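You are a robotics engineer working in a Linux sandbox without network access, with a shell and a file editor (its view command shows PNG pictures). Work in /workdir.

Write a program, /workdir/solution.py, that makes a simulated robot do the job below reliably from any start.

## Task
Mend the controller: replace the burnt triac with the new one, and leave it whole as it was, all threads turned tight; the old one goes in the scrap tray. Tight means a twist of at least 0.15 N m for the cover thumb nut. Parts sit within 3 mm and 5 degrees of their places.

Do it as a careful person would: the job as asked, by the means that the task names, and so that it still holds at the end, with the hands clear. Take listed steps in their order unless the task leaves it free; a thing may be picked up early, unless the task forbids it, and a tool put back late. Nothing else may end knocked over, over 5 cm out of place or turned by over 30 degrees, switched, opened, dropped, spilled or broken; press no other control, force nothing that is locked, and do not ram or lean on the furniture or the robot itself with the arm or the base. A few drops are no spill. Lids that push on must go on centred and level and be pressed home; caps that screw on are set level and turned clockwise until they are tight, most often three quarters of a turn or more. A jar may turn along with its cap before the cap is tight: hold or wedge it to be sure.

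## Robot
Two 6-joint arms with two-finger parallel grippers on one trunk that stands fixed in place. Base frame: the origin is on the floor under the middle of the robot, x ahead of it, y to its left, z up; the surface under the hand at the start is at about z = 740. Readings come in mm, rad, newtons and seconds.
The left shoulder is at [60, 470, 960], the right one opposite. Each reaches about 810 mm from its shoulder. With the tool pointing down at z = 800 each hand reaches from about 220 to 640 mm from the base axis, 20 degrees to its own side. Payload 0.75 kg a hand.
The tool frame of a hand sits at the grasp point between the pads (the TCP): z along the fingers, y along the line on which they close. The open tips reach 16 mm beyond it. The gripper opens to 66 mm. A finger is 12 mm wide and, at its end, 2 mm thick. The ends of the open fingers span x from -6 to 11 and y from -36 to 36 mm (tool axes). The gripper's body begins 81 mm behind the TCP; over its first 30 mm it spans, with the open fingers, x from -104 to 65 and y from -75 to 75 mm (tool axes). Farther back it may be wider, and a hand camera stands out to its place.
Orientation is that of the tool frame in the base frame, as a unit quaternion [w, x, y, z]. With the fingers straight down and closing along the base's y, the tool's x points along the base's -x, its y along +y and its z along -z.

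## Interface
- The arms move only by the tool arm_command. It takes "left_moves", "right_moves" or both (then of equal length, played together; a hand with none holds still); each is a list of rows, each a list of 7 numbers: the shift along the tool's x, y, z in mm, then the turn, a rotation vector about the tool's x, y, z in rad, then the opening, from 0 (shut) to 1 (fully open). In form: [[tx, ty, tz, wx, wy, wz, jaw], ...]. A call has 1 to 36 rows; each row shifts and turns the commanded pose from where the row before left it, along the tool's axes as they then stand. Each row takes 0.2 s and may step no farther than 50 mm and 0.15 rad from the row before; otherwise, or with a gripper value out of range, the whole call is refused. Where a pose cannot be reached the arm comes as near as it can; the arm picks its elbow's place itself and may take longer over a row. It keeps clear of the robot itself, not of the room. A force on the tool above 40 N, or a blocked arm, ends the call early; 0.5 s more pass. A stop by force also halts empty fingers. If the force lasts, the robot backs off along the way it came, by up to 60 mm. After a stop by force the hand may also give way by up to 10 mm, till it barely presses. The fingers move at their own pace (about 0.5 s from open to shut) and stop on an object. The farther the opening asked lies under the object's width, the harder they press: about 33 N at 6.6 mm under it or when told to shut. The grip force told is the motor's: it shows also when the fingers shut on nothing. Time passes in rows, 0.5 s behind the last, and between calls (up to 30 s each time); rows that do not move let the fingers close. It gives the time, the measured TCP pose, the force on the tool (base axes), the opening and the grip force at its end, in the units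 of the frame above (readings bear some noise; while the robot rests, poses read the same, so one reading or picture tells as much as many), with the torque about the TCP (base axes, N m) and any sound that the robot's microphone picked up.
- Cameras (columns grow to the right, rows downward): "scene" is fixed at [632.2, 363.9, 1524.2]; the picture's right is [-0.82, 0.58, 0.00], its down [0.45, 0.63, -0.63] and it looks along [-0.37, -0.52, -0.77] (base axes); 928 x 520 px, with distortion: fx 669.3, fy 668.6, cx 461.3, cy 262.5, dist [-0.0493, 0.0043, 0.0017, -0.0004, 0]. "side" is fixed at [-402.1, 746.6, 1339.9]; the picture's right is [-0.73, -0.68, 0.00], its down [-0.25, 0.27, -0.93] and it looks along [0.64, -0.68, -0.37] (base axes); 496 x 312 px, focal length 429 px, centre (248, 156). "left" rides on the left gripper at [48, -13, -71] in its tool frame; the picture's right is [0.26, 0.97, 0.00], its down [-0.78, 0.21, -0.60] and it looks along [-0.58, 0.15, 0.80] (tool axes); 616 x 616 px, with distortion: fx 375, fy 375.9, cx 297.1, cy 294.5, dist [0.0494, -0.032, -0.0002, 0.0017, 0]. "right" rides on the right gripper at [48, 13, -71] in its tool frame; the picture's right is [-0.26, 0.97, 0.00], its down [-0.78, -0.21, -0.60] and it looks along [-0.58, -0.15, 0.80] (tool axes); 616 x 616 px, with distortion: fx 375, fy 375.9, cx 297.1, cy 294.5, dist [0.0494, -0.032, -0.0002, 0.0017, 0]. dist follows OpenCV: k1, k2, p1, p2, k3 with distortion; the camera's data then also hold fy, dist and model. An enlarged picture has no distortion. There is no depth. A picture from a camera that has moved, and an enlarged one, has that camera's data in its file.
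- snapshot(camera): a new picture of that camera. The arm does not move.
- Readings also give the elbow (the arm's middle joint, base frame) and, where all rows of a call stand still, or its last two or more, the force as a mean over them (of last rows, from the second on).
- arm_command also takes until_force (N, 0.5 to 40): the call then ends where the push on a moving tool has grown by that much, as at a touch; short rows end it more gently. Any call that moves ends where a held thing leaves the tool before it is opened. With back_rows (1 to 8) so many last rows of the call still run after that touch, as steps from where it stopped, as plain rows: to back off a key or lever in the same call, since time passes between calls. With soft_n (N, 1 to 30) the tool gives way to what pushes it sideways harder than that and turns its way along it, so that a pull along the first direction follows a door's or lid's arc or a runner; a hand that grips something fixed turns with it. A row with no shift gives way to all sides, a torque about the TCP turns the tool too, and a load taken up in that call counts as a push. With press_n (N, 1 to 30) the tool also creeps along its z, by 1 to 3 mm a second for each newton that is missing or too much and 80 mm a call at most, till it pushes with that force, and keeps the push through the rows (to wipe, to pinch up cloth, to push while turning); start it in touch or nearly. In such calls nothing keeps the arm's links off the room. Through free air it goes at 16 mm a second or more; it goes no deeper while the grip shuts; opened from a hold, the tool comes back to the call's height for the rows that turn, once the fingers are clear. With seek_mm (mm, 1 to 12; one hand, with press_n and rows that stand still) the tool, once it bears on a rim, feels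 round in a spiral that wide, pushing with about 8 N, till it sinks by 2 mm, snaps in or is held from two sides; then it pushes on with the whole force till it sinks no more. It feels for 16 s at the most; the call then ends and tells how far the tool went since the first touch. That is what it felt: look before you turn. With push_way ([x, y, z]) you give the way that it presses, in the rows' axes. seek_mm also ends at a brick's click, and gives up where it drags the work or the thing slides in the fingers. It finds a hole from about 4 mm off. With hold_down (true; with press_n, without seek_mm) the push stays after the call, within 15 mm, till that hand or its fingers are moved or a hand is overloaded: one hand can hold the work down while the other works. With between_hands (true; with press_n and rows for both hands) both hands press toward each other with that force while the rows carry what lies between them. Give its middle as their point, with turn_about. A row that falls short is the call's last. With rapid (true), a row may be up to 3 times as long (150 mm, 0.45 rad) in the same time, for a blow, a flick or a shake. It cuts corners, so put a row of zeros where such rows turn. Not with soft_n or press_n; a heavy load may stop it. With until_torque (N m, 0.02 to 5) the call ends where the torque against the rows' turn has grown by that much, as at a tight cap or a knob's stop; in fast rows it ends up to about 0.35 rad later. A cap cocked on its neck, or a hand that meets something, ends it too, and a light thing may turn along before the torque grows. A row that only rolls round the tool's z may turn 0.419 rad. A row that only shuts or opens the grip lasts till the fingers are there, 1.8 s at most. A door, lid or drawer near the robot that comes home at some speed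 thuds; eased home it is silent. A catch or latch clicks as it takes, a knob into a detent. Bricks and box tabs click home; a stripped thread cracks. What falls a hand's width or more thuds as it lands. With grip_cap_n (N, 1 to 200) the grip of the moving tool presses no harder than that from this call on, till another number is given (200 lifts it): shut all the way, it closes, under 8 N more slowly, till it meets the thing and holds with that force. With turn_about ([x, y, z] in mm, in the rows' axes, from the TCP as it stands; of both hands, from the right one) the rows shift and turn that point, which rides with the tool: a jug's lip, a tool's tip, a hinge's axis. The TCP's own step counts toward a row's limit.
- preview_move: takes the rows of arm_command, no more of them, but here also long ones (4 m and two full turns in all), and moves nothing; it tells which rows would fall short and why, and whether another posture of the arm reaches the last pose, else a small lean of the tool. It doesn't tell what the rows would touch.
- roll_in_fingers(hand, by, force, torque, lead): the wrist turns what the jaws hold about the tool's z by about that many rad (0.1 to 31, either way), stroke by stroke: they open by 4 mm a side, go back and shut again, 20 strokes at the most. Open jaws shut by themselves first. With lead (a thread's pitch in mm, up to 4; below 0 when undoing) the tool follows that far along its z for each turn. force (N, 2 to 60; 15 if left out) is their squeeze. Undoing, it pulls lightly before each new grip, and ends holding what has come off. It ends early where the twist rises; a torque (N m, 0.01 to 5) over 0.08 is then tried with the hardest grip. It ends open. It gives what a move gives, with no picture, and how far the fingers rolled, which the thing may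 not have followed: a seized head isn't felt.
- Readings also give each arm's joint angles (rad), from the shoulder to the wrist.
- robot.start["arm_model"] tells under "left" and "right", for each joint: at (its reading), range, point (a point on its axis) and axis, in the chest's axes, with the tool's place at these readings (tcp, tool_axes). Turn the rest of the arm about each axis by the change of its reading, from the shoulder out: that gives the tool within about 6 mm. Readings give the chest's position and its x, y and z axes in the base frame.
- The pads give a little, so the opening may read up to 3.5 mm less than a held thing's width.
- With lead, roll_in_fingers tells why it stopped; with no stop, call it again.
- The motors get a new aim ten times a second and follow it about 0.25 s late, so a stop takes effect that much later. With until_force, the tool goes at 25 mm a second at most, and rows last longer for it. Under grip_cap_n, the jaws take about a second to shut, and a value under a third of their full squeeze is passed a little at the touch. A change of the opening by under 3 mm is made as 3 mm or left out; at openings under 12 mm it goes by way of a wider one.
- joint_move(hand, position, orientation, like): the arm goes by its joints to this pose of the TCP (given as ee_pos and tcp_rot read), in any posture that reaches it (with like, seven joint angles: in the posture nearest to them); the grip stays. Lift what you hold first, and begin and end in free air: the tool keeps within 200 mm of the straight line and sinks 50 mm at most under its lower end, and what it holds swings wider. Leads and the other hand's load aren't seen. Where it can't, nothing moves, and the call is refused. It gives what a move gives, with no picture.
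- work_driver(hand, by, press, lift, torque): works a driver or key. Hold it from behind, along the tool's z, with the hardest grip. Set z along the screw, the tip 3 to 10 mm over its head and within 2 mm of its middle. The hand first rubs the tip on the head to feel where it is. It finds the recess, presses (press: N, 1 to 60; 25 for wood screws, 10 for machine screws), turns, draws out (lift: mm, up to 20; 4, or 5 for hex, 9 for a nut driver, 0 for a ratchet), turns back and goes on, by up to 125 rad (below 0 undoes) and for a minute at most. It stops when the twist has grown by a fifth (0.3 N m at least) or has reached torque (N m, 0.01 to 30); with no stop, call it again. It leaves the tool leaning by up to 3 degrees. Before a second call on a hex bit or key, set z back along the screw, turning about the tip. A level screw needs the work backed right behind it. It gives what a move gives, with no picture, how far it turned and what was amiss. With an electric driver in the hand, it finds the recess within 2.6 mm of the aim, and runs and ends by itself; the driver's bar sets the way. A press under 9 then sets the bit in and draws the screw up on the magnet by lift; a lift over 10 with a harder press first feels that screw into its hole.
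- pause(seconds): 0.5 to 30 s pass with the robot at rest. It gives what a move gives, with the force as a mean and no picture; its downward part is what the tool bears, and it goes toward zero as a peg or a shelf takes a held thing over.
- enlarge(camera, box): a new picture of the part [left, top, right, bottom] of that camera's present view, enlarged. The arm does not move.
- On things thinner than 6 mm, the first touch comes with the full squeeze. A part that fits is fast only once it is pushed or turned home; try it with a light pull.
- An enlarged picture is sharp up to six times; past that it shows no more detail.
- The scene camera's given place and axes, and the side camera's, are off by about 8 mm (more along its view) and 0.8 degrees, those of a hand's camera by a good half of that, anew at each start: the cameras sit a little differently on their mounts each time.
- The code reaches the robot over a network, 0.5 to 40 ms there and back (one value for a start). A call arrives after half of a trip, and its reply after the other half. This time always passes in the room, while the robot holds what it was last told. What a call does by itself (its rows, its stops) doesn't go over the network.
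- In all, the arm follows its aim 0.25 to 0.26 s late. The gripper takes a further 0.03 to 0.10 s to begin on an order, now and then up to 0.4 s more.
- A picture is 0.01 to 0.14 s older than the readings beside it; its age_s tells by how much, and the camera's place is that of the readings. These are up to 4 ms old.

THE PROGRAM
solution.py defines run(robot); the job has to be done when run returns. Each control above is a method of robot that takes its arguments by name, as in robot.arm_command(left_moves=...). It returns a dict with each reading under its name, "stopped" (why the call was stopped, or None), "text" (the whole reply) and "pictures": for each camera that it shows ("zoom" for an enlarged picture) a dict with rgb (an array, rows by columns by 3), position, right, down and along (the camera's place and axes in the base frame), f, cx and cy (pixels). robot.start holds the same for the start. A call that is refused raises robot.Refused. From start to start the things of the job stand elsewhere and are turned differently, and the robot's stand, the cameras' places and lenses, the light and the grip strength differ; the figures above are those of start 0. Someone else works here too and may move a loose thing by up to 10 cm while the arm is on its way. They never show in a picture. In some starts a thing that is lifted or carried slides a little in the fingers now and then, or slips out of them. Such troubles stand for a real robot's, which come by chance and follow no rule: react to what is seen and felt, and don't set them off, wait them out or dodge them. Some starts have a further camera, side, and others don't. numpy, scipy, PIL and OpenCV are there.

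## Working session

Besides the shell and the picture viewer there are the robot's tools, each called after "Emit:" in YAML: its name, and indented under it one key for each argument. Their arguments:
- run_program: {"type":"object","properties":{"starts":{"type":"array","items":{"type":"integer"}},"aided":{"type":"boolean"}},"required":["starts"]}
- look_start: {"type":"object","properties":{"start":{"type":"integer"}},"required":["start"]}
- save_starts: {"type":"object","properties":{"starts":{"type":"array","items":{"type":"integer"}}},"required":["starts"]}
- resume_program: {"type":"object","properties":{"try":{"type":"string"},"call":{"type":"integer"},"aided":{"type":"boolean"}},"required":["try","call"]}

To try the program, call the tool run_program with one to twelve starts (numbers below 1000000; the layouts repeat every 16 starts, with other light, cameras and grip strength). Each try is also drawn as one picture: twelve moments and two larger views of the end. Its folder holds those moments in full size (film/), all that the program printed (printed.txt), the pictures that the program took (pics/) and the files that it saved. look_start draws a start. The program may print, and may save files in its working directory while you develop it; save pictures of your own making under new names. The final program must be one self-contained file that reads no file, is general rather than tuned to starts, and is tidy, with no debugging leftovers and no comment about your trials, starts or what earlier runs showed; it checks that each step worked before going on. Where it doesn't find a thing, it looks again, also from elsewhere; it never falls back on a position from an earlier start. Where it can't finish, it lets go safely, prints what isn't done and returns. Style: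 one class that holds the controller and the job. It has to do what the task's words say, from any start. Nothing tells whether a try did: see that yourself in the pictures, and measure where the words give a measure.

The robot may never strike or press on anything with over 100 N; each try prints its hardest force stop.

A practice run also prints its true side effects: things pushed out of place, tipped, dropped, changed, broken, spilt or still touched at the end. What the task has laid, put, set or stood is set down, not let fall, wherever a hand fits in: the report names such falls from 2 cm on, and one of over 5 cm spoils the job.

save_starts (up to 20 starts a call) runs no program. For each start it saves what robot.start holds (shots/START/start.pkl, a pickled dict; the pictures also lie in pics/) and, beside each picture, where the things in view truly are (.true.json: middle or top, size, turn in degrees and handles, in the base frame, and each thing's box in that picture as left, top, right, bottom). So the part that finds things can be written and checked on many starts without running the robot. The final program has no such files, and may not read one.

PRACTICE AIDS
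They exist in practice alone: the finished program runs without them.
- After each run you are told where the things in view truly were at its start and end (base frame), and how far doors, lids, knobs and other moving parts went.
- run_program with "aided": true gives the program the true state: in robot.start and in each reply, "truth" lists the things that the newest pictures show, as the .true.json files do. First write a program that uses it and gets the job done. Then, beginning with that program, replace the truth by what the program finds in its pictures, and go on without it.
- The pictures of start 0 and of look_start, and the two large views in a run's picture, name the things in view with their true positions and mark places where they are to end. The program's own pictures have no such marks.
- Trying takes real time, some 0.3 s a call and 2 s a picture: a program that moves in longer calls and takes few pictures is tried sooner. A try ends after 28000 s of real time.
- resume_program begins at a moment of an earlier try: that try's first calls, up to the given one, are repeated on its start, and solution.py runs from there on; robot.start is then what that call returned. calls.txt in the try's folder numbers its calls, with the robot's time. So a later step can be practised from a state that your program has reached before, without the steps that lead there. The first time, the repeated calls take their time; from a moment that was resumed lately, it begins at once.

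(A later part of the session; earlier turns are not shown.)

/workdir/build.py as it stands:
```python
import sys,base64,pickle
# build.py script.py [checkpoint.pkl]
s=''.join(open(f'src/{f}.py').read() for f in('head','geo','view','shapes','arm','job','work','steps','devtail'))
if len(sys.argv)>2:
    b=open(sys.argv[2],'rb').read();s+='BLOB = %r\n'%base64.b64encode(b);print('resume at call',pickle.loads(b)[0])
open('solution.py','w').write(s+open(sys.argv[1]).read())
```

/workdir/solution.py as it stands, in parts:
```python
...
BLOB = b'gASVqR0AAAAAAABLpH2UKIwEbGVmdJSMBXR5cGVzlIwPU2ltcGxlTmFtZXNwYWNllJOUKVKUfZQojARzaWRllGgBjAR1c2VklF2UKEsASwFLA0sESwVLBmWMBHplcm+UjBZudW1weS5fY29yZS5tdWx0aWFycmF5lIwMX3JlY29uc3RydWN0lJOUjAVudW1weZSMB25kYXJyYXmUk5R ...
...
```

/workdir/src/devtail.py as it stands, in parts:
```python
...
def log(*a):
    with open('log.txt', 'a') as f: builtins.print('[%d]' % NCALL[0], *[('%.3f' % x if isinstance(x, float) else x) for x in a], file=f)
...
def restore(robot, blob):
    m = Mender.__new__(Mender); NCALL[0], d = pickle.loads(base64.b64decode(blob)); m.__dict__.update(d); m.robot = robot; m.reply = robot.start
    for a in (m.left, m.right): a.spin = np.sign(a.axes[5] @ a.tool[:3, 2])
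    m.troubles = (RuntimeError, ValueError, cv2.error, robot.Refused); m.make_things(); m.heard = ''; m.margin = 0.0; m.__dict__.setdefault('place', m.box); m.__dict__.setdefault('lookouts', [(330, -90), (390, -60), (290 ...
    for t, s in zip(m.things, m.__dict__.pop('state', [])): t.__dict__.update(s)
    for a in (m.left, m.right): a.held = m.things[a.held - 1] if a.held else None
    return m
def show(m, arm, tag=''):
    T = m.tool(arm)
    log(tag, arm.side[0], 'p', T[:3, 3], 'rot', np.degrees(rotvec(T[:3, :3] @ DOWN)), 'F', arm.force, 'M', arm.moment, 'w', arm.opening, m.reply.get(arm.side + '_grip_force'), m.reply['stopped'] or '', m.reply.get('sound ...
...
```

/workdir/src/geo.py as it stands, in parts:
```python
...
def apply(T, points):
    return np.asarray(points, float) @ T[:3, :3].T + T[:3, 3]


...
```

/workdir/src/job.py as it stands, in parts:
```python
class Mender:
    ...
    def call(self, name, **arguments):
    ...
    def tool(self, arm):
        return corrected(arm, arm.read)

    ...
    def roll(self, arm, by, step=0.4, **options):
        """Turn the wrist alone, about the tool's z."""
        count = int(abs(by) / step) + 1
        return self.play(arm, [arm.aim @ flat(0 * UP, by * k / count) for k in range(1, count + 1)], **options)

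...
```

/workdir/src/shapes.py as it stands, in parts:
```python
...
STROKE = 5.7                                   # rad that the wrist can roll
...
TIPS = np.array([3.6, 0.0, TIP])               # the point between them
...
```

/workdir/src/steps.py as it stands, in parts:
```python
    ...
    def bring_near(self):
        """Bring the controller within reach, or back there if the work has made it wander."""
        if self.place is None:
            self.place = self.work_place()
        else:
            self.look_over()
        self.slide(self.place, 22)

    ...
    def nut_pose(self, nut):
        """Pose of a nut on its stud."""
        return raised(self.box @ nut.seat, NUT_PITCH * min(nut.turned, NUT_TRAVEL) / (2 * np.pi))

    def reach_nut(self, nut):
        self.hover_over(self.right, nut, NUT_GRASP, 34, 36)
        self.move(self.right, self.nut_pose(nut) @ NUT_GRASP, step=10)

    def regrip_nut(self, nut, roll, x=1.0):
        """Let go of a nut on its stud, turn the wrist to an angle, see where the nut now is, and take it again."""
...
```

```bash
cd /workdir && cat src/arm.py; sed -n 1,80p src/shapes.py; ls runs | tail -30
```

```text
# ---------------------------------------------------------------- arm model

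DOWN = np.diag([-1.0, 1.0, -1.0])
WRIST_REACH = 599.0                             # shoulder to wrist, with the elbow still bent
SERVO_BAND = np.array([4.3, 12.5, 5.5, 2.2, 3.0, 6.5]) / 1000      # friction, as joint lag in rad
SERVO_SCATTER = np.array([1.0, 2.0, 2.0, 1.0, 1.2, 2.5]) / 1000
SERVO_STIFFNESS = np.array([150.0, 260.0, 260.0, 46.0, 95.0, 15.0])  # N m per rad


def make_arm(side, start):
    model = start['arm_model'][side]
    chest = square_up(pose(start['chest position'], np.array(start['chest axes']).T))
    used = [k for k, (low, high) in enumerate(model['range']) if high > low]
    arm = SimpleNamespace(
        side=side, used=used, zero=np.array(model['at'])[used], limits=np.array(model['range'])[used],
        points=apply(chest, np.array(model['point'])[used]),
        axes=unit(np.array(model['axis'])[used] @ chest[:3, :3].T),
        tool=square_up(chest @ pose(model['tcp'], np.array(model['tool_axes']).T)),
        errors=np.zeros(12), jaw=1.0, synced=False, held=None, hold=None, width=None,
        servo=np.c_[np.zeros(6), SERVO_BAND],
        doubt=np.array([np.diag([0.005, 0.3 * band]) ** 2 for band in SERVO_BAND]))
    arm.spin = np.sign(arm.axes[5] @ arm.tool[:3, 2])
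    take_readings(arm, start)
    arm.aim = arm.read.copy()
    arm.lens = make_view(start['pictures'][side])
    arm.told_mount = inverse(arm.read) @ arm.lens.told
    arm.mount = arm.told_mount
    return arm


def take_readings(arm, reply):
    arm.q = np.array(reply[arm.side + '_joint angles'])[arm.used]
    arm.read = pose(reply[arm.side + '_ee_pos'], chain(arm, arm.q)[0][:3, :3])
    arm.opening = reply[arm.side + '_grip_width']
    arm.force = np.array(reply[arm.side + '_contact_force'])
    arm.moment = np.array(reply[arm.side + '_moment'])


def chain(arm, q):
    """Tool pose, joint axes and points on them, at these joint angles."""
    R, t = np.eye(3), np.zeros(3)
    axes, points = np.empty((6, 3)), np.empty((6, 3))
    for k in range(6):
        axes[k], points[k] = R @ arm.axes[k], R @ arm.points[k] + t
        turn = rot(arm.axes[k] * (q[k] - arm.zero[k]))
        t = t + R @ (arm.points[k] - turn @ arm.points[k])
        R = R @ turn
    return pose(t, R) @ arm.tool, axes, points


def jacobian(arm, q):
    T, axes, points = chain(arm, q)
    return np.vstack([np.cross(axes, T[:3, 3] - points).T, axes.T])


def true_pose(arm, q, errors=None):
    """Where the tool is at these readings, given the joints' offsets and the shoulder's misplacement."""
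    errors = arm.errors if errors is None else errors
    return pose(arm.points[1]) @ twist(errors[6:]) @ pose(-arm.points[1]) @ chain(arm, q + errors[:6])[0]


def corrected(arm, read):
    """The true pose that goes with a read pose near the present one."""
    return true_pose(arm, arm.q) @ inverse(chain(arm, arm.q)[0]) @ read


def pose_gap(A, B):
    """Shift and turn (base axes) from pose A to pose B."""
    return np.r_[B[:3, 3] - A[:3, 3], rotvec(B[:3, :3] @ A[:3, :3].T)]


def solve(arm, T, q):
    """Readings at which the tool is truly at T, or as near as the arm gets."""
    q = np.array(q, float)
    weight = np.array([1, 1, 1, 100, 100, 100.0])
    low, high = arm.limits[:, 0] + 0.03, arm.limits[:, 1] - 0.03
    low[2] = 0.36
    for _ in range(40):
        J = jacobian(arm, q + arm.errors[:6]) * weight[:, None]
        gap = pose_gap(true_pose(arm, q), T) * weight
        step = np.linalg.solve(J.T @ J + 2 * np.eye(6), J.T @ gap)
        stuck = ((q <= low) & (step < 0)) | ((q >= high) & (step > 0))
        if stuck.any():
            J[:, stuck] = 0
            step = np.linalg.solve(J.T @ J + 2 * np.eye(6), J.T @ gap)
        q = np.clip(q + step * min(1, 0.25 / max(np.abs(step).max(), 1e-9)), low, high)
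        if np.abs(step).max() < 1e-4:
            break
    return q


def posture(arm, T):
    """Rough readings for a pose, with the elbow up and the wrist not flipped."""
    T = within_reach(arm, T)
    wrist = apply(T @ inverse(arm.tool), arm.points[4])
    q = np.array([arm.zero[0], 0.5, 1.3, 0, 1.2, 0])
    for _ in range(12):
        _, axes, points = chain(arm, q)
        J = np.cross(axes[:3], points[4] - points[:3]).T
        q[:3] += np.clip(np.linalg.solve(J.T @ J + 500 * np.eye(3), J.T @ (wrist - points[4])), -0.4, 0.4)
    tool, axes, points = chain(arm, q)
    forearm = axes[3] * np.sign(axes[3] @ (points[4] - points[2]))
    bend, wanted = np.cross(forearm, tool[:3, 2]), np.cross(forearm, T[:3, 2])
    q[3] = np.arctan2(np.cross(bend, wanted) @ axes[3], bend @ wanted)
    q[4] = np.arccos(np.clip(forearm @ T[:3, 2], -1, 1))
    q[5] = arm.spin * yaw_of(inverse(chain(arm, q)[0]) @ T)
    return q


def sag(arm, q):
    """How far the joints come to rest beyond their aim, under the arm's own weight."""
    T, _, points = chain(arm, q)
    shoulder, elbow = points[1], points[2]
    hand = 0.75 * points[4] + 0.25 * T[:3, 3]
    out = unit((points[4] - shoulder) * [1, 1, 0])
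    weight = np.array([0, 0.036 * (hand - shoulder) @ out + 0.018 * (elbow - shoulder) @ out,
                       0.044 * (hand - elbow) @ out, 0, -2, 0]) / 1000
    return weight + arm.servo[:, 0]


def learn_servo(arm, lag, ways):
    """Update each joint's resting offset and friction from its lag after a move through free air."""
    for k in np.flatnonzero(np.abs(ways) > 0.99):
        h = np.array([1.0, -ways[k]])
        doubt = arm.doubt[k] + np.diag([0.0008, 0.0002]) ** 2
        gain = doubt @ h / (h @ doubt @ h + 0.003 ** 2)
        arm.servo[k] += gain * np.clip(lag[k], -0.015, 0.015)
        arm.servo[k, 1] = np.clip(arm.servo[k, 1], 0.3 * SERVO_BAND[k], 2.5 * SERVO_BAND[k])
        arm.doubt[k] = doubt - np.outer(gain, h @ doubt)


def best_change(arm, gap, weight, unweight, point):
    """Joint changes that close a small gap, leaving out the joints whose scatter would do more harm than good."""
    T, axes, points = chain(arm, arm.q)
    J = np.vstack([np.cross(axes, apply(T, point) - points).T, axes.T]) * weight[:, None]
    gap = gap / unweight * weight
    options = []
    for bits in range(64):
        used = (bits >> np.arange(6)) % 2 > 0
        change = np.zeros(6)
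        change[used] = np.linalg.solve(J[:, used].T @ J[:, used] + 100 * np.eye(used.sum()), J[:, used].T @ gap)
        options.append((np.sum((gap - J @ change) ** 2) + np.sum((J * SERVO_SCATTER * used) ** 2), change))
    return min(options, key=lambda option: option[0])[1]


def within_reach(arm, T, pivot=None, spare=0.0):
    """The pose T, leaned outward about a point as far as it takes for the arm to reach it."""
    pivot = T[:3, 3] if pivot is None else pivot
    shoulder = arm.points[1] + arm.errors[6:9]
    wrist = apply(inverse(arm.tool), arm.points[4])
    axis = unit(np.cross((T[:3, 3] - shoulder) * [1, 1, 0], UP))
    for lean in np.arange(0, 1.0, 0.005):
        leaned = pose(pivot, rot(axis * lean)) @ pose(-pivot) @ T
        if np.linalg.norm(apply(leaned, wrist) - shoulder) <= WRIST_REACH - spare:
            break
    return leaned


def path(arm, start, goal, step=35.0, turn=0.125):
    """Poses along a straight line, with the wrist rolling the way that its range allows."""
    roll = arm.spin * (posture(arm, goal)[5] - posture(arm, start)[5])
    gap = pose_gap(start, goal @ flat(0 * UP, -roll))
    count = int(max(np.linalg.norm(gap[:3]) / step, np.linalg.norm(gap[3:] + roll * start[:3, 2]) / turn)) + 1
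    return [pose(start[:3, 3] + gap[:3] * share, rot(gap[3:] * share) @ start[:3, :3] @ rot(UP * roll * share))
            for share in np.arange(1, count + 1) / count]


def spare_reach(arm, T):
    """How much farther the wrist could go from the shoulder."""
    wrist = apply(T @ inverse(arm.tool), arm.points[4])
    return WRIST_REACH - np.linalg.norm(wrist - arm.points[1] - arm.errors[6:9])


def tips_at(p, yaw=0.0, lean=0.0, x=3.6):
    """Tool pose with the fingertips at p, turned by yaw, and leaned about the line on which they close:
    above 0 with the camera uppermost. x is the tips' place along the tool's x."""
    return tool_at(p, yaw) @ pose(0 * UP, rot([0, lean, 0])) @ pose([-x, 0, -TIP])


def tool_at(p, yaw=0.0, lean=(0, 0, 0)):
    """Tool pose with the fingers down, turned by yaw, then leaned by a rotation vector."""
    return pose(p, rot(lean) @ rot(UP * yaw) @ DOWN)


# The tool's pose in the frame of the part that it holds.
KNOB_PULL = tips_at(-3.4 * UP, -np.pi / 2, 0.4, 3)
KNOB_GRASP = tips_at(-2.5 * UP)
NUT_GRASP = tips_at(-2.5 * UP, np.pi / 2, 0, 1)
COVER_GRASP = tips_at(-2.4 * UP, np.pi / 2)
TRIAC_GRASP = tips_at(2 * UP, np.pi / 2, 0.6)


QUARTER_TURN = 1.38                            # how far a part is tipped in the hand; it settles the rest
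ROUND_TURNS = (0, -0.4, 0.4, -0.8, 0.8, -1.2, 1.2, -1.6, 1.6)      # how a grasp on a round thing may be turned
# ---------------------------------------------------------------- the things, in mm
# Frames are upright. The controller's: origin on the mat under its middle, x from its
# labelled front to its back, y along it and away from the knob's end.

COVER_TOP = 44.2
COVER_HALF = (29.0, 78.0)
COVER_THICK = 9.5
COVER_MIDDLE = COVER_TOP - COVER_THICK / 2
SIGN, SIGN_HALF = np.array([4.0, 21.95, COVER_TOP]), np.array([8.8, 13.5])     # the yellow triangle on the cover
STUDS = (-66.0, 66.0)
STUD_TOP = 51.8
SHAFT, SHAFT_TOP = -26.0, 60.0
RIM_TOP = 35.5
SOCKET, SOCKET_TOP, SEAT = 30.0, 14.0, 9.5
KNOB_MIDDLE = 55.4
STROKE = 5.7                                   # rad that the wrist can roll
NUT_PITCH, NUT_TRAVEL = 1.0, 37.0               # mm a turn; rad from the thread's start to the seat
TIGHT, TARGET_TWIST = 0.15, 0.27               # N m
MAT_HALF, MAT_MIDDLE = (104.8, 274.5), (-44.8, 0.0, 0.0)
BOARD_THICK = 11.0                             # the mat's height over the table
STRIPS = ((62.0, -114.8), (62.0, -214.6))      # middles, in the mat's frame
STRIP_TOP = 12.0
COVER_REST = (60.0, -170.0, STRIP_TOP + COVER_THICK / 2)
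TRIAC_HALF = np.array([8.0, 15.0, 11.5])       # across its plates, along it, and up to its lettered top
TRAY_HALF, TRAY_FLOOR = np.array([50.0, 40.0, 9.0]), 4.0
TIP = 16.0                                     # fingertips, along the tool's z
TIPS = np.array([3.6, 0.0, TIP])               # the point between them
FULL_OPENING = 66.0


def finger_corners(side, opening):
    """Front and back of the tip's inner edge, the tip's outer front corner, and two edge directions."""
    def placed(p):
        return np.array(p) * [1, side, 1] + [0, side * opening / 2, 0]
    return (placed([8.57, -0.18, TIP]), placed([-1.3, -0.18, TIP]), placed([8.57, 1.76, TIP]),
            np.array([0.2, 0.434 * side, -1]), np.array([-0.353, 0.097 * side, -1]))


def finger_outline(side, opening):
    front, back, outer, front_way, back_way = finger_corners(side, opening)
    return np.vstack([line(front, back, back + 9 * back_way, DARK, 0.6, 0.8),
                      line(outer, outer + 26 * front_way, back, DARK, 1, 0.8),
                      line(back, back + 26 * back_way, front, DARK, 1, 0.8)])


def finger_hull(side, opening):
    front, back, outer, front_way, back_way = finger_corners(side, opening)
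    return np.array([front, back, outer, outer + 72 * front_way, back + 72 * back_way,
                     front + 72 * np.array([0.2, 0.097 * side, -1])])


def mat_outline(eye):
    parts = [polygon(rectangle(*MAT_HALF, 0), GREEN, 5)]
    parts += [polygon(rectangle(29.8, 4.9, STRIP_TOP) + [x, y, 0], BRIGHT, 3, 1.5) for x, y in STRIPS]
    return np.vstack(parts)


def cover_outline(eye):
    """The cover, in the controller's frame."""
    top = rectangle(*COVER_HALF, COVER_TOP)
    sign = [[-1.9, 8.4, COVER_TOP], [-1.9, 35.5, COVER_TOP], [15.7, 21.95, COVER_TOP]]
    parts = [polygon(top, BRIGHT, 1.8), polygon(sign, YELLOW, 1.0)]
    for a, b in zip(top, np.roll(top, -1, 0)):
        out = unit(np.cross(b - a, UP))
        if unit(eye - (a + b) / 2) @ out > 0.25:
            parts.append(line(a - COVER_THICK * UP, b - COVER_THICK * UP, a, ANY, 3))
    return np.vstack(parts)


def drum_outline(eye, low, high, tone, count=56):
    """What is in view of a drum between two rings (radius, height)."""
    parts, middle = [], (low[1] + high[1]) / 2 * UP
    for (radius, z), outward in ((low, -1), (high, 1)):
        ring = circle(z * UP, radius, tone, count)
        ring[:, 6:9] = unit(middle - ring[:, :3])
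        near = ring[:, :2] @ eye[:2] > radius ** 2
        if (eye[2] - z) * outward > 0.15 * np.linalg.norm(eye):
            ring[near, 9:] = ANY
            parts.append(ring)
        else:
037_start39
037_start40
037_start41
038_start34
039_start34
040_start100
040_start101
040_start102
040_start103
040_start104
040_start105
040_start106
040_start107
040_start108
040_start109
040_start110
040_start111
041_start107
041_start112
041_start113
041_start114
041_start115
041_start116
041_start117
041_start118
041_start119
041_start120
041_start121
041_start122
042_start121
```

```bash
cd /workdir && grep -n -A70 "===== 5" runs/041_start121/log.txt | cut -c1-220 | head -120
```

```text
80:[164] ===== 5 unscrew the left nut
81-[166] controller 0.960 0.899 [ 0.61 -1.22 -0.18 -0.11 -0.15 -0.6 ]
82-[168] controller 0.927 0.534 [ 0.41  0.57  0.27 -0.13 -0.13 -0.06]
83-[172] sight left nut 0.869 1.000 [-0.3   0.48  0.5   0.08 -0.02 -0.  ]
84-[176] !! stopped in row 6 (right hand): the held thing left the tool; the commanded  []
85-[176] stroke -2.162 2.162 [0.07 0.   0.  ] 0.000
86-[176] TROUBLE Trouble: the left nut is not between the fingers. ['<lambda>', 'unscrew', 'stroke', 'feel_nut']
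87-[184] controller? 0.978 0.880 [ 399.36 -100.4   750.99] -0.049
88-[184] controller? 0.756 0.880 [ 399.37 -100.4   751.02] 3.093
89-[184] controller? 0.978 0.880 [ 399.34 -100.4   751.  ] -0.049
90-[187]   spot left nut [403.74 -34.36 801.55] 23.269 25.416 0.786 1.000
91-[187]   spot left nut [403.74 -34.36 801.55] 23.269 25.416 0.376 1.000
92-[187]   spot left nut [403.74 -34.36 801.55] 23.269 25.416 0.422 1.000
93-[187] found left nut [397.76 -33.7  811.23] [-0. -0. -0.]
94-[190] controller 0.958 0.938 [ 0.38 -0.94 -0.08 -0.07 -0.07  0.17]
95-[192] controller 0.929 0.547 [ 0.48  0.18  0.24 -0.18 -0.16 -0.15]
96-[196] sight left nut 0.857 1.000 [-0.1   0.53 -0.11  0.06 -0.05  0.  ]
97-[200] !! stopped in row 6 (right hand): the force on the tool passed its limit at 40 []
98-[200] stroke -1.531 3.693 [0.08 0.02 0.04] 0.000
99-[200] TROUBLE Trouble: the left nut is not between the fingers. ['<lambda>', 'unscrew', 'stroke', 'feel_nut']
100-[208] controller? 0.977 0.861 [ 404.47 -100.61  751.08] -0.070
101-[208] controller? 0.751 0.861 [ 404.46 -100.59  751.08] 3.072
102-[208] controller? 0.977 0.861 [ 404.46 -100.61  751.08] -0.070
103-[211]   spot knob [ 365.7  -224.6   760.35] 33.205 35.466 0.863 1.000
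104-[211]   spot knob [ 365.7  -224.6   760.35] 33.205 35.466 0.336 1.000
105-[211]   spot knob [ 365.7  -224.6   760.35] 33.205 35.466 0.279 1.000
106-[212]   spot knob [ 398.33 -178.34  760.35] 11.555 51.656 0.164 0.901
107-[212]   spot knob [ 398.33 -178.34  760.35] 11.555 51.656 0.195 1.000
108-[212]   spot knob [ 398.33 -178.34  760.35] 11.555 51.656 0.168 0.962
109-[213]   spot knob [ 768.63 -246.54  749.35] 29.643 71.190 0.330 1.000
110-[213]   spot knob [ 768.63 -246.54  749.35] 29.643 71.190 0.412 1.000
111-[213]   spot knob [ 768.63 -246.54  749.35] 29.643 71.190 0.266 1.000
112-[213] found knob [ 364.39 -224.61  760.85] [ 0.  0. -0.]
113-[217]   spot right nut [ 374.19 -294.71  757.35] 23.049 23.358 0.714 1.000
114-[217]   spot right nut [ 374.19 -294.71  757.35] 23.049 23.358 0.309 1.000
115-[217]   spot right nut [ 374.19 -294.71  757.35] 23.049 23.358 0.336 1.000
116-[217] found right nut [ 372.11 -294.27  759.56] [ 0. -0. -0.]
117-[221]   spot left nut [410.47 -35.36 801.55] 23.150 24.835 0.821 1.000
118-[221]   spot left nut [410.47 -35.36 801.55] 23.150 24.835 0.349 1.000
119-[221]   spot left nut [410.47 -35.36 801.55] 23.150 24.835 0.388 1.000
120-[221] found left nut [408.38 -35.48 803.39] [-0. -0. -0.]
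121-[225]   spot new triac [312.11  41.33 758.85] 24.588 31.928 0.554 1.000
122-[225]   spot new triac [312.11  41.33 758.85] 24.588 31.928 0.801 1.000
123-[225]   spot new triac [312.11  41.33 758.85] 24.588 31.928 0.500 1.000
124-[225]   spot new triac [312.11  41.33 758.85] 24.588 31.928 0.325 1.000
125-[225] found new triac [307.28  39.29 757.64] [ 18.94 -88.55  18.94]
126-[228] controller 0.954 0.925 [ 0.38 -1.03 -0.13 -0.08 -0.11  0.16]
127-[230] controller 0.928 0.541 [ 0.71 -0.27  0.11 -0.19 -0.16 -0.2 ]
128-[234] sight left nut 0.881 1.000 [-0.67  0.77  0.12  0.1  -0.04  0.  ]
129-[242] !! stopped in row 4 (right hand): the held thing left the tool; the commanded  []
130-[242] stroke -1.405 5.098 [ 0.09 -0.04 -0.01] 0.000
131-[242] TROUBLE Trouble: the left nut is not between the fingers. ['<lambda>', 'unscrew', 'stroke', 'feel_nut']
132-[250] controller? 0.983 0.838 [ 402.25 -107.2   751.02] -0.038
133-[250] controller? 0.750 0.858 [ 402.25 -107.19  751.04] 3.104
134-[250] controller? 0.983 0.838 [ 402.25 -107.2   751.02] -0.038
135-[253]   spot left nut [406.21 -41.66 801.55] 23.379 25.133 0.798 1.000
136-[253]   spot left nut [406.21 -41.66 801.55] 23.379 25.133 0.322 1.000
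137-[253]   spot left nut [406.21 -41.66 801.55] 23.379 25.133 0.405 1.000
138-[253] found left nut [404.45 -41.68 803.24] [-0. -0. -0.]
139-[256] controller 0.961 0.922 [ 0.41 -0.95 -0.07 -0.06 -0.16  0.19]
140-[258] controller 0.927 0.537 [ 0.52  0.15  0.3  -0.16 -0.11 -0.19]
141-[262] sight left nut 0.857 1.000 [-0.31  0.38 -0.42  0.08 -0.08  0.  ]
142-[266] !! stopped in row 7 (right hand): the held thing left the tool; the commanded  []
143-[266] stroke -2.423 7.521 [ 0.02 -0.03  0.08] 0.000
144-[266] TROUBLE Trouble: the left nut is not between the fingers. ['<lambda>', 'unscrew', 'stroke', 'feel_nut']
145-[274] controller? 0.977 0.852 [ 401.99 -103.78  751.01] -0.156
146-[274] controller? 0.755 0.875 [ 401.99 -103.78  751.01] 2.985
147-[274] controller? 0.977 0.852 [ 402.   -103.79  751.  ] -0.156
148-[277]   spot knob [ 364.83 -224.5   760.35] 34.233 35.072 0.875 1.000
149-[277]   spot knob [ 364.83 -224.5   760.35] 34.233 35.072 0.300 1.000
150-[277]   spot knob [ 364.83 -224.5   760.35] 34.233 35.072 0.250 1.000
```

```bash
cd /workdir && sed -n 168,180p runs/041_start121/calls.txt | cut -c1-400; cat runs/042_start121/log.txt | cut -c1-230 | head -60; sed -n 50,80p runs/041_start121/log.txt | cut -c1-200; cat pv.py
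```

```text
168 200.4 s snapshot
169 201.9 s arm_command
170 202.6 s arm_command
171 204.9 s arm_command
172 204.9 s enlarge
173 205.9 s arm_command
174 206.9 s arm_command
175 207.8 s arm_command
176 209.9 s arm_command
177 210.8 s arm_command
178 211.8 s arm_command
179 213.1 s arm_command
180 213.8 s joint_move
[166] controller 0.925 0.518 [ 1.01 -0.73  0.05 -0.17 -0.1  -0.69]
[170] sight left nut 0.869 1.000 [-0.31  0.51  0.66  0.05 -0.02 -0.  ]
[175] start r p [397.42 -35.3  816.36] rot [  -0.44    0.31 -110.29] F [-2.2 -0.3  0.2] M [0.09 0.01 0.04] w 22.300 32.700  
[176] [(' nut', [399, -38, 802], -91), ('sing', [398, -104, 781], -91)] [396.87 -35.24 801.37] [398.54 -31.92 800.35]
[177] 2.73 r p [397.01 -34.9  816.36] rot [  -0.41    0.32 -104.1 ] F [-0.8  0.2  0.7] M [-0.06 -0.05 -0.2 ] w 22.300 32.600  
[178]        [(' nut', [398, -38, 801], -87), ('sing', [397, -104, 781], -91)]
[179] 2.61 r p [396.61 -34.9  816.17] rot [ -0.38   0.33 -97.11] F [-1.5 -0.3  0.4] M [-0.06 -0.08 -0.13] w 22.300 33.100  
[180]        [(' nut', [398, -38, 801], -80), ('sing', [397, -104, 781], -91)]
[181] 2.49 r p [396.51 -34.9  816.17] rot [ -0.41   0.34 -90.23] F [-1.5 -0.3 -0.7] M [-0.05 -0.09 -0.13] w 22.300 32.800  
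[182]        [(' nut', [398, -38, 801], -73), ('sing', [397, -104, 781], -91)]
[183] 2.37 r p [396.41 -34.9  816.27] rot [ -0.38   0.35 -83.42] F [-2.2 -3.1 -0.2] M [ 0.01 -0.12 -0.05] w 22.300 33.000  
[184]        [(' nut', [398, -38, 802], -67), ('sing', [397, -104, 781], -91)]
[185] 2.25 r p [396.21 -34.9  816.27] rot [ -0.47   0.36 -76.31] F [-3.1 -2.   0. ] M [-0.02 -0.09 -0.07] w 22.300 33.000  
[186]        [(' nut', [398, -38, 802], -60), ('sing', [397, -104, 781], -91)]
[187] 2.13 r p [396.22 -35.   816.27] rot [ -0.44   0.38 -69.72] F [-3.7 -1.6  0.4] M [-0.01 -0.09 -0.08] w 22.300 33.400  
[188]        [(' nut', [398, -38, 802], -53), ('sing', [397, -104, 781], -91)]
[189] 2.01 r p [396.12 -35.09 816.37] rot [ -0.51   0.53 -62.65] F [-2.4 -1.8  0.3] M [ 0.   -0.08 -0.08] w 22.300 33.700  
[190]        [(' nut', [398, -38, 802], -46), ('sing', [397, -104, 781], -91)]
[191] 1.89 r p [396.11 -35.09 816.27] rot [ -0.47   0.55 -55.95] F [-2.7 -2.5 -0.3] M [ 0.07 -0.1  -0.04] w 22.300 32.600  
[192]        [(' nut', [398, -38, 802], -39), ('sing', [398, -104, 781], -91)]
[193] 1.77 r p [396.01 -35.19 816.28] rot [ -0.54   0.6  -48.96] F [-3.6 -1.8 -1. ] M [ 0.08 -0.1  -0.08] w 22.300 33.200  
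[194]        [(' nut', [398, -38, 802], -32), ('sing', [398, -104, 781], -91)]
[195] 1.65 r p [396.01 -35.29 816.38] rot [ -0.56   0.64 -42.14] F [-2.7 -2.7  0.6] M [ 0.08 -0.11 -0.05] w 22.300 33.200  
[196]        [(' nut', [399, -38, 802], -26), ('sing', [398, -104, 781], -91)]
[197] 1.52 r p [395.91 -35.39 816.28] rot [ -0.51   0.67 -34.98] F [-2.4 -2.4  0.1] M [ 0.15 -0.14 -0.08] w 22.300 32.500  
[198]        [(' nut', [398, -38, 802], -18), ('sing', [398, -104, 781], -91)]
[199] 1.41 r p [395.81 -35.49 816.18] rot [ -0.46   0.69 -28.27] F [-1.5 -0.3  3. ] M [-0.06 -0.03 -0.06] w 22.300 32.600  
[200]        [(' nut', [398, -38, 802], -12), ('sing', [397, -104, 781], -91)]
[201] 1.29 r p [395.61 -35.59 816.18] rot [ -0.36   0.68 -21.69] F [-1.4  0.1  3.7] M [-0.15 -0.01 -0.07] w 22.300 32.400  
[202]        [(' nut', [398, -38, 802], -5), ('sing', [397, -104, 781], -91)]
[203] 1.16 r p [395.51 -35.59 816.38] rot [ -0.31   0.7  -14.35] F [-2.6 -3.7  3.3] M [-0.11  0.03 -0.1 ] w 22.300 33.000  
[204]        [(' nut', [398, -37, 802], 2), ('sing', [397, -103, 781], -91)]
[205] 1.04 r p [395.51 -35.79 816.38] rot [-0.31  0.75 -7.36] F [-3.  -3.2  3.5] M [-0.23 -0.02 -0.06] w 22.300 33.500  
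[206]        [(' nut', [398, -37, 802], 9), ('sing', [397, -103, 781], -91)]
[207] 0.93 r p [395.61 -35.89 816.38] rot [-0.26  0.76 -0.94] F [-3.2 -2.8  3.4] M [-0.16  0.03 -0.08] w 22.300 32.900  
[208]        [(' nut', [398, -37, 802], 15), ('sing', [397, -103, 781], -91)]
[209] 0.81 r p [395.61 -35.99 816.38] rot [-0.28  0.7   6.08] F [-3.3 -2.   3.6] M [-0.16  0.05 -0.11] w 22.300 33.000  
[210]        [(' nut', [398, -37, 802], 22), ('sing', [398, -103, 781], -91)]
[211] 0.69 r p [395.71 -36.09 816.38] rot [-0.27  0.75 12.78] F [-1.5 -2.6  3.1] M [-0.18  0.04 -0.11] w 22.300 32.800  
[212]        [(' nut', [399, -37, 802], 29), ('sing', [398, -103, 781], -91)]
[213] 0.57 r p [396.01 -36.19 816.27] rot [-0.22  0.77 19.89] F [-2.8 -2.8  2.9] M [-0.18  0.05 -0.1 ] w 22.300 33.000  
[214]        [(' nut', [399, -37, 802], 36), ('sing', [398, -103, 781], -91)]
[215] 0.44 r p [396.12 -36.39 816.37] rot [-0.17  0.79 26.99] F [-2.6 -3.2  1.4] M [-0.23 -0.07 -0.05] w 22.300 33.400  
[216]        [(' nut', [399, -37, 802], 43), ('sing', [398, -103, 781], -91)]
[217] 0.33 r p [396.22 -36.49 816.37] rot [-0.12  0.8  33.58] F [-2.8 -2.   0.4] M [-0.15  0.01 -0.09] w 22.300 33.300  
[218]        [(' nut', [399, -37, 802], 50), ('sing', [398, -103, 781], -91)]
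[219] 0.21 r p [396.32 -36.59 816.37] rot [-0.06  0.81 40.57] F [-1.5 -1.9  0.9] M [-0.22 -0.02 -0.08] w 22.300 33.000  
[220]        [(' nut', [399, -37, 802], 57), ('sing', [398, -103, 781], -91)]
[81] pulled 6 4.420 [-0.1 -3.1 -4.2] 32.400
[86] controller 0.931 0.570 [-0.11 -0.47  0.27 -0.04 -0.45  0.06]
[88] free? 54 0
[90] hold knob 0.871 0.756 [-0.21 -0.19 -3.21 -0.13  0.32 -0.05]
[92] put knob [-0.79  0.23  0.16  0.46 -0.08  0.29]
[96] TRUTH [('cream cover', [398, -104, 790], -90, 0), ('triac', [309, 38, 759], -66, 90), ('cover thumb nu', [398, -38, 801], -90, 0), ('cover thumb nu', [398, -170, 801], -90, 0), ('black controll',
[96] CHECKPOINT s04 t 101.000
[96] ===== 4 unscrew the right nut
[98] controller 0.951 0.922 [ 0.29 -0.81 -0.04 -0.09 -0.13  0.1 ]
[100] controller 0.919 0.831 [-0.25 -0.65 -0.02 -0.1  -0.08 -0.  ]
[104] sight right nut 0.821 1.000 [ 0.31  1.57  0.53  0.04 -0.06 -0.  ]
[107] stroke -5.688 5.688 [-0.06 -0.09 -0.09] 22.800
[110] sight right nut 0.869 1.000 [-0.25  0.16  0.59  0.08 -0.   -0.  ]
[115] stroke -5.687 11.375 [-0.12 -0.05 -0.08] 22.800
[118] sight right nut 0.821 1.000 [-0.12 -0.29  0.51  0.04 -0.01 -0.  ]
[123] stroke -5.692 17.067 [-0.17  0.02 -0.04] 22.300
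[126] sight right nut 0.798 1.000 [ 0.09  0.22  0.49  0.08 -0.05 -0.  ]
[129] stroke -5.688 22.755 [-0.17 -0.11 -0.06] 22.300
[132] sight right nut 0.845 1.000 [-0.24 -0.05  0.42  0.07 -0.02 -0.  ]
[136] stroke -5.688 28.443 [-0.11 -0.13 -0.06] 22.300
[139] sight right nut 0.821 1.000 [ 0.09  0.36  0.51  0.08 -0.04 -0.  ]
[142] stroke -5.692 34.135 [-0.21 -0.11 -0.04] 22.300
[145] sight right nut 0.762 1.000 [-0.59 -0.15  0.29  0.09 -0.06 -0.  ]
[149] stroke -5.688 39.823 [-0.05  0.   -0.01] 22.500
[153] comes off 0.882 0.114 [-2.2  -3.48  6.06]
[156] free? 91 0
[158] hold right nut 0.914 0.833 [-0.26  0.06 -0.43  0.16 -0.04 -0.01]
[160] put right nut [-0.06  0.3   1.08 -0.14  0.4  -0.25]
[164] TRUTH [('cream cover', [397, -103, 790], -91, 0), ('triac', [309, 38, 759], -66, 90), ('cover thumb nu', [398, -37, 801], -91, 0), ('cover thumb nu', [374, -296, 757], -80, 0), ('black controll'
[164] CHECKPOINT s05 t 197.300
[164] ===== 5 unscrew the left nut
# pv.py cols scale run:call ... -> view/a.png
from dev import *
cols,sc=int(sys.argv[1]),float(sys.argv[2]); ims=[]; cache={}
for a in sys.argv[3:]:
    r,ns=a.split(':'); r='runs/'+r.replace('_','_start')
    V=cache.setdefault(r,None) or views(r); cache[r]=V
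    for n in ns.split(','):
        im=cv2.imread(V[int(n)]['file']); im=cv2.resize(im,(int(616*sc),int(616*sc*im.shape[0]/im.shape[1])),interpolation=cv2.INTER_AREA)
        cv2.putText(im,a.split(':')[0]+':'+n,(4,14),0,0.5,(0,255,255),1); ims.append(im)
grid(ims,cols)
```

```bash
cd /workdir && cat > t5.py <<'EOF'
def nuts(m):
    r = m.call('snapshot', camera='right')
    return [(t['name'][-4:], [round(v,1) for v in t['centre']], int(t['yaw']), t['tilt']) for t in r.get('truth') or [] if ('nut' in t['name'] and t['centre'][2] > 780) or 'hous' in t['name']]
def run(robot):
    m = restore(robot, BLOB)
    arm, nut = m.right, m.nuts[1]
    m.bring_near()
    m.reach_nut(nut)
    m.regrip_nut(nut, STROKE / 2)
    show(m, arm, 'start'); log(nuts(m), m.nut_pose(nut)[:3, 3], apply(m.tool(arm), TIPS), arm.q, arm.errors)
    for k in range(6):
        m.roll(arm, -0.79)
        show(m, arm, '%.2f' % arm.q[5]); log('      ', nuts(m), arm.q)
        if arm.opening < 15: break
    m.call('snapshot', camera='scene')
EOF
python3 build.py t5.py runs/041_start121/ck_s05.pkl
```

```text
resume at call 164
```

Emit:
resume_program:
  try: "041_start121"
  call: 164
  aided: true

```text
start 121: the program ran to its end; ended at 214 s after 25 calls; force stops 0; side effects: mend nut0 is still touched; picture: runs/043_start121/film.png
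truly, at the start (base frame, mm): cream cover middle [444.0, -97.0, 790.0], turned -90.0 degrees; triac middle [309.0, 38.0, 759.0], turned -66.0 degrees; cover thumb nut middle [444.0, -31.0, 801.0], turned -90.0 degrees; cover thumb nut middle [444.0, -163.0, 801.0], turned -90.0 degrees; black controller knob middle [444.0, -123.0, 807.0], turned -90.0 degrees; scrap tray top [394.0, 75.0, 755.0], turned -13.0 degrees; controller housing middle [444.0, -97.0, 781.0], turned -90.0 degrees; green project board middle [399.0, -97.0, 751.0], turned -90.0 degrees; scrap tray middle [394.0, 75.0, 760.0], turned -13.0 degrees; controller leaflet middle [727.0, -96.0, 873.0], turned -91.0 degrees
truly, at the end (base frame, mm): cream cover middle [398.0, -103.0, 790.0], turned -91.0 degrees; triac middle [309.0, 38.0, 759.0], turned -66.0 degrees; cover thumb nut middle [400.0, -37.0, 802.0], turned 176.0 degrees; cover thumb nut middle [374.0, -296.0, 757.0], turned -80.0 degrees; black controller knob middle [365.0, -226.0, 760.0], turned -90.0 degrees; scrap tray top [394.0, 75.0, 755.0], turned -13.0 degrees; controller housing middle [398.0, -103.0, 781.0], turned -91.0 degrees; green project board middle [399.0, -97.0, 751.0], turned -90.0 degrees; scrap tray middle [394.0, 75.0, 760.0], turned -13.0 degrees; controller leaflet middle [727.0, -96.0, 873.0], turned -91.0 degrees; blue t-shirt middle [603.0, 434.0, 786.0], its own corners (two of the hem, then the upper outer ends) [[561.0, 336.0, 742.0], [579.0, 368.0, 741.0], [642.0, 337.0, 770.0], [629.0, 338.0, 744.0]], the middle of its top edge [624.0, 493.0, 819.0], 12% lying open
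```

```bash
cd /workdir && cat runs/043_start121/log.txt | cut -c1-330; ls runs/041_start121/pics | head -80 | tr '\n' ' '
```

```text
[166] controller 0.964 0.902 [ 0.57 -1.02 -0.08 -0.09 -0.13 -0.6 ]
[168] controller 0.927 0.534 [ 0.31  0.1  -0.13 -0.15 -0.11 -0.09]
[172] sight left nut 0.869 1.000 [ 0.12  0.79  0.6   0.08 -0.01 -0.  ]
[175] start r p [397.22 -35.7  815.35] rot [  -0.35   -0.2  -110.66] F [-0.8 -1.9 -0.4] M [0.04 0.07 0.09] w 22.300 32.600  
[176] [(' nut', [399.0, -38.0, 802.0], -91, 0), ('sing', [398.0, -104.0, 781.0], -91, 0)] [397.05 -35.1  801.13] [398.45 -32.42 799.33] [ 0.91  0.86  1.04 -0.01  1.24  2.85] [ 0.    0.   -0.01  0.01  0.01 -0.01 -0.    0.    0.    0.    0.    0.  ]
[177] 2.07 r p [396.42 -35.6  815.45] rot [ -0.46  -0.01 -65.99] F [-1.9 -2.3  1.7] M [ 0.02 -0.13 -0.05] w 22.300 32.800  
[178]        [(' nut', [398.0, -38.0, 802.0], -49, 0), ('sing', [397.0, -104.0, 781.0], -91, 0)] [ 0.91  0.86  1.04 -0.01  1.24  2.07]
[179] 1.28 r p [396.21 -36.01 815.56] rot [ -0.43   0.17 -20.78] F [-3.  -2.7  0.8] M [ 0.1  -0.17 -0.05] w 22.300 32.300  
[180]        [(' nut', [398.0, -38.0, 802.0], -4, 0), ('sing', [398.0, -104.0, 781.0], -91, 0)] [ 0.91  0.86  1.04 -0.01  1.25  1.28]
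[181] 0.49 r p [396.12 -36.7  815.87] rot [-0.52  0.58 24.6 ] F [-3.8 -5.1 -0.4] M [ 0.07 -0.12 -0.05] w 22.300 33.200  
[182]        [(' nut', [398.0, -38.0, 802.0], 41, 0), ('sing', [397.0, -104.0, 781.0], -91, 0)] [ 0.91  0.86  1.04 -0.01  1.25  0.49]
[183] -0.30 r p [398.12 -36.7  815.65] rot [-0.2   0.48 69.53] F [-1.7 -2.2  0.6] M [-0.12 -0.13 -0.05] w 22.300 33.000  
[184]        [(' nut', [400.0, -37.0, 802.0], 86, 0), ('sing', [398.0, -103.0, 781.0], -92, 0)] [ 0.91  0.86  1.04 -0.01  1.25 -0.3 ]
[185] -1.09 r p [398.82 -36.7  815.95] rot [ -0.11   0.48 114.89] F [-0.3 -2.1 -0.1] M [ 0.   -0.13 -0.03] w 22.300 32.600  
[186]        [(' nut', [400.0, -37.0, 802.0], 131, 0), ('sing', [398.0, -103.0, 781.0], -92, 0)] [ 0.91  0.86  1.04 -0.01  1.24 -1.09]
[187] -1.88 r p [399.02 -36.2  816.04] rot [  0.15   0.33 160.06] F [0.2 0.7 0.8] M [-0.22  0.1  -0.02] w 22.300 33.300  
[188]        [(' nut', [400.0, -37.0, 802.0], 176, 0), ('sing', [398.0, -103.0, 781.0], -91, 0)] [ 0.91  0.86  1.03 -0.01  1.24 -1.88]
000_left.json 000_left.png 000_right.json 000_right.png 000_scene.json 000_scene.png 000_side.json 000_side.png 004_zoom.json 004_zoom.png 006_zoom.json 006_zoom.png 011_zoom.json 011_zoom.png 013_zoom.json 013_zoom.png 015_right.json 015_right.png 018_right.json 018_right.png 020_right.json 020_right.png 022_right.json 022_right.png 025_right.json 025_right.png 027_right.json 027_right.png 029_right.json 029_right.png 032_right.json 032_right.png 035_left.json 035_left.png 038_left.json 038_left.png 040_left.json 040_left.png 043_left.json 043_left.png 045_left.json 045_left.png 046_scene.json 046_scene.png 048_left.json 048_left.png 049_zoom.json 049_zoom.png 051_left.json 051_left.png 052_zoom.json 052_zoom.png 054_left.json 054_left.png 055_zoom.json 055_zoom.png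 058_scene.json 058_scene.png 060_right.json 060_right.png 074_right.json 074_right.png 075_scene.json 075_scene.png 079_left.json 079_left.png 085_right.json 085_right.png 099_right.json 099_right.png 102_right.json 102_right.png 104_zoom.json 104_zoom.png 111_scene.json 111_scene.png 114_right.json 114_right.png 116_right.json 116_right.png 
```

```bash
cd /workdir && cat > t5.py <<'EOF'
def nuts(m):
    r = m.call('snapshot', camera='right')
    return [(t['name'][-4:], [round(v,1) for v in t['centre']], int(t['yaw']), t['tilt']) for t in r.get('truth') or [] if ('nut' in t['name'] and t['centre'][2] > 780) or 'hous' in t['name']]
def run(robot):
    m = restore(robot, BLOB)
    arm, nut = m.right, m.nuts[1]
    m.bring_near()
    m.reach_nut(nut)
    m.regrip_nut(nut, STROKE / 2)
    for k in range(3):
        m.roll(arm, -STROKE)
        log(m.reply['text'])
        show(m, arm, '%.2f' % arm.q[5]); log('      ', nuts(m), arm.q)
        if arm.opening < 15: break
        m.regrip_nut(nut, STROKE / 2)
    m.call('enlarge', camera='scene', box=[430, 130, 690, 330])
EOF
python3 build.py t5.py runs/041_start121/ck_s05.pkl
```

```text
resume at call 164
```

Emit:
resume_program:
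  try: "041_start121"
  call: 164
  aided: true

```text
start 121: the program ran to its end; ended at 241 s after 37 calls; force stops 0; side effects: mend nut0 is still touched; picture: runs/044_start121/film.png
truly, at the start (base frame, mm): cream cover middle [444.0, -97.0, 790.0], turned -90.0 degrees; triac middle [309.0, 38.0, 759.0], turned -66.0 degrees; cover thumb nut middle [444.0, -31.0, 801.0], turned -90.0 degrees; cover thumb nut middle [444.0, -163.0, 801.0], turned -90.0 degrees; black controller knob middle [444.0, -123.0, 807.0], turned -90.0 degrees; scrap tray top [394.0, 75.0, 755.0], turned -13.0 degrees; controller housing middle [444.0, -97.0, 781.0], turned -90.0 degrees; green project board middle [399.0, -97.0, 751.0], turned -90.0 degrees; scrap tray middle [394.0, 75.0, 760.0], turned -13.0 degrees; controller leaflet middle [727.0, -96.0, 873.0], turned -91.0 degrees
truly, at the end (base frame, mm): cream cover middle [397.0, -103.0, 790.0], turned -90.0 degrees; triac middle [309.0, 38.0, 759.0], turned -66.0 degrees; cover thumb nut middle [397.0, -37.0, 804.0], turned 169.0 degrees; cover thumb nut middle [374.0, -296.0, 757.0], turned -80.0 degrees; black controller knob middle [365.0, -226.0, 760.0], turned -90.0 degrees; scrap tray top [394.0, 75.0, 755.0], turned -13.0 degrees; controller housing middle [397.0, -103.0, 781.0], turned -90.0 degrees; green project board middle [399.0, -97.0, 751.0], turned -90.0 degrees; scrap tray middle [394.0, 75.0, 760.0], turned -13.0 degrees; controller leaflet middle [727.0, -96.0, 873.0], turned -91.0 degrees; blue t-shirt middle [603.0, 434.0, 786.0], its own corners (two of the hem, then the upper outer ends) [[561.0, 336.0, 742.0], [579.0, 368.0, 741.0], [642.0, 337.0, 770.0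], [629.0, 338.0, 744.0]], the middle of its top edge [624.0, 493.0, 819.0], 12% lying open
```

```bash
cd /workdir && cat runs/044_start121/log.txt | cut -c1-330 | head -60; sed -n 160,178p runs/044_start121/calls.txt;  sed -n 160,178p runs/041_start121/calls.txt; cat runs/041_start121/printed.txt; ls runs/041_start121 runs/041_start121/film
```

```text
[166] controller 0.960 0.902 [ 0.67 -0.95  0.03 -0.11 -0.11 -0.62]
[168] controller 0.926 0.531 [ 0.18 -0.05 -0.15 -0.21 -0.1  -0.11]
[172] sight left nut 0.845 1.000 [-0.08  0.7   0.6   0.1  -0.   -0.  ]
[176] time_s: 211.1
left_ee_pos: [332.3, 235.7, 974.5]
left_tcp_rot: [-0.012, -0.016, 1.0, 0.013]
left_contact_force: [0.3, 0.9, 0.0]
left_moment: [0.01, 0.0, -0.02]
left_grip_width: 0.0
left_grip_force: 25.6
left_joint angles: [0.712, 0.059, 0.0, 1.785, -0.003, 1.33, 0.744]
left_elbow: [119.0, 419.0, 1255.9]
right_ee_pos: [398.4, -35.4, 815.2]
right_tcp_rot: [0.0, 0.953, 0.303, 0.001]
right_contact_force: [-1.0, 1.1, 0.0]
right_moment: [-0.25, -0.06, -0.08]
right_grip_width: 22.3
right_grip_force: 33.6
right_joint angles: [0.909, 0.859, 0.0, 1.038, 0.0, 1.243, -2.848]
right_elbow: [223.1, -259.9, 1111.1]
right joints allow a turn about the tool's z of: [5.934, -0.175]
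chest position: [-0.1, -0.0, 959.9]
chest axes: [[1.0, 0.0, 0.0], [0.0, 1.0, 0.0], [0.0, 0.0, 1.0]]
[176] -2.85 r p [396.62 -34.99 815.26] rot [  -0.87    0.2  -144.48] F [-1.   1.1  0. ] M [-0.25 -0.06 -0.08] w 22.300 33.600  
[177]        [(' nut', [397.0, -37.0, 802.0], -128, 0), ('sing', [397.0, -103.0, 781.0], -90, 0)] [ 0.91  0.86  1.04  0.    1.24 -2.85]
[180] sight left nut 0.869 1.000 [-1.47  0.26  1.29  0.08 -0.01 -0.  ]
[184] time_s: 221.8
left_ee_pos: [332.3, 235.7, 974.6]
left_tcp_rot: [-0.012, -0.016, 1.0, 0.013]
left_contact_force: [0.7, 0.6, 0.0]
left_moment: [0.02, 0.03, 0.03]
left_grip_width: 0.0
left_grip_force: 25.3
left_joint angles: [0.712, 0.059, 0.0, 1.785, -0.003, 1.33, 0.744]
left_elbow: [119.0, 419.0, 1255.9]
right_ee_pos: [397.1, -36.2, 817.2]
right_tcp_rot: [0.002, 0.954, 0.3, -0.004]
right_contact_force: [-3.0, -2.3, -0.4]
right_moment: [-0.13, -0.12, -0.06]
right_grip_width: 22.3
right_grip_force: 33.1
right_joint angles: [0.909, 0.859, 0.0, 1.03, 0.002, 1.26, -2.843]
right_elbow: [223.1, -259.9, 1111.1]
right joints allow a turn about the tool's z of: [5.934, -0.175]
chest position: [-0.1, -0.0, 959.9]
chest axes: [[1.0, 0.0, 0.0], [0.0, 1.0, 0.0], [0.0, 0.0, 1.0]]
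[184] -2.84 r p [395.3  -35.8  817.29] rot [  -1.52   -0.06 -144.79] F [-3.  -2.3 -0.4] M [-0.13 -0.12 -0.06] w 22.300 33.100  
[185]        [(' nut', [397.0, -37.0, 803.0], -161, 0), ('sing', [397.0, -103.0, 781.0], -90, 0)] [ 0.91  0.86  1.03  0.    1.26 -2.84]
[188] sight left nut 0.821 1.000 [-0.35 -0.1   2.59 -0.03  0.07 -0.  ]
[193] time_s: 233.5
left_ee_pos: [332.3, 235.8, 974.6]
left_tcp_rot: [-0.012, -0.016, 1.0, 0.013]
left_contact_force: [0.0, -0.3, 0.4]
left_moment: [-0.02, 0.0, 0.0]
left_grip_width: 0.0
left_grip_force: 25.5
left_joint angles: [0.712, 0.059, 0.0, 1.785, -0.003, 1.33, 0.744]
left_elbow: [119.0, 419.0, 1255.9]
right_ee_pos: [397.3, -36.1, 816.6]
right_tcp_rot: [0.004, 0.952, 0.307, -0.005]
160 194.4 s arm_command
161 195.3 s arm_command
162 196.2 s arm_command
163 197.3 s arm_command
164 197.3 s snapshot
165 199.1 s arm_command
166 199.1 s snapshot
167 200.3 s arm_command
168 200.3 s snapshot
169 201.7 s arm_command
170 202.4 s arm_command
171 204.7 s arm_command
172 204.7 s enlarge
173 205.7 s arm_command
174 206.6 s arm_command
175 207.5 s arm_command
176 211.1 s arm_command
177 211.1 s snapshot
178 212.0 s arm_command
160 194.4 s arm_command
161 195.3 s arm_command
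162 196.2 s arm_command
163 197.3 s arm_command
164 197.3 s snapshot
165 199.2 s arm_command
166 199.2 s snapshot
167 200.4 s arm_command
168 200.4 s snapshot
169 201.9 s arm_command
170 202.6 s arm_command
171 204.9 s arm_command
172 204.9 s enlarge
173 205.9 s arm_command
174 206.9 s arm_command
175 207.8 s arm_command
176 209.9 s arm_command
177 210.8 s arm_command
178 211.8 s arm_command
[176] Trouble: the left nut is not between the fingers.
[200] Trouble: the left nut is not between the fingers.
[242] Trouble: the left nut is not between the fingers.
[266] Trouble: the left nut is not between the fingers.
[305] Trouble: the left nut is not between the fingers.
[342] Trouble: the left nut is not between the fingers.
[349] NOT DONE unscrew the left nut
runs/041_start121:
calls.txt
ck_s01.pkl
ck_s02.pkl
ck_s03.pkl
ck_s04.pkl
ck_s05.pkl
film
film.png
log.txt
pics
printed.txt
solution.py
views.pkl

runs/041_start121/film:
00_0s.png
01_24s.png
02_47s.png
03_71s.png
04_95s.png
05_113s.png
06_142s.png
07_183s.png
08_220s.png
09_290s.png
10_359s.png
11_408s.png
```

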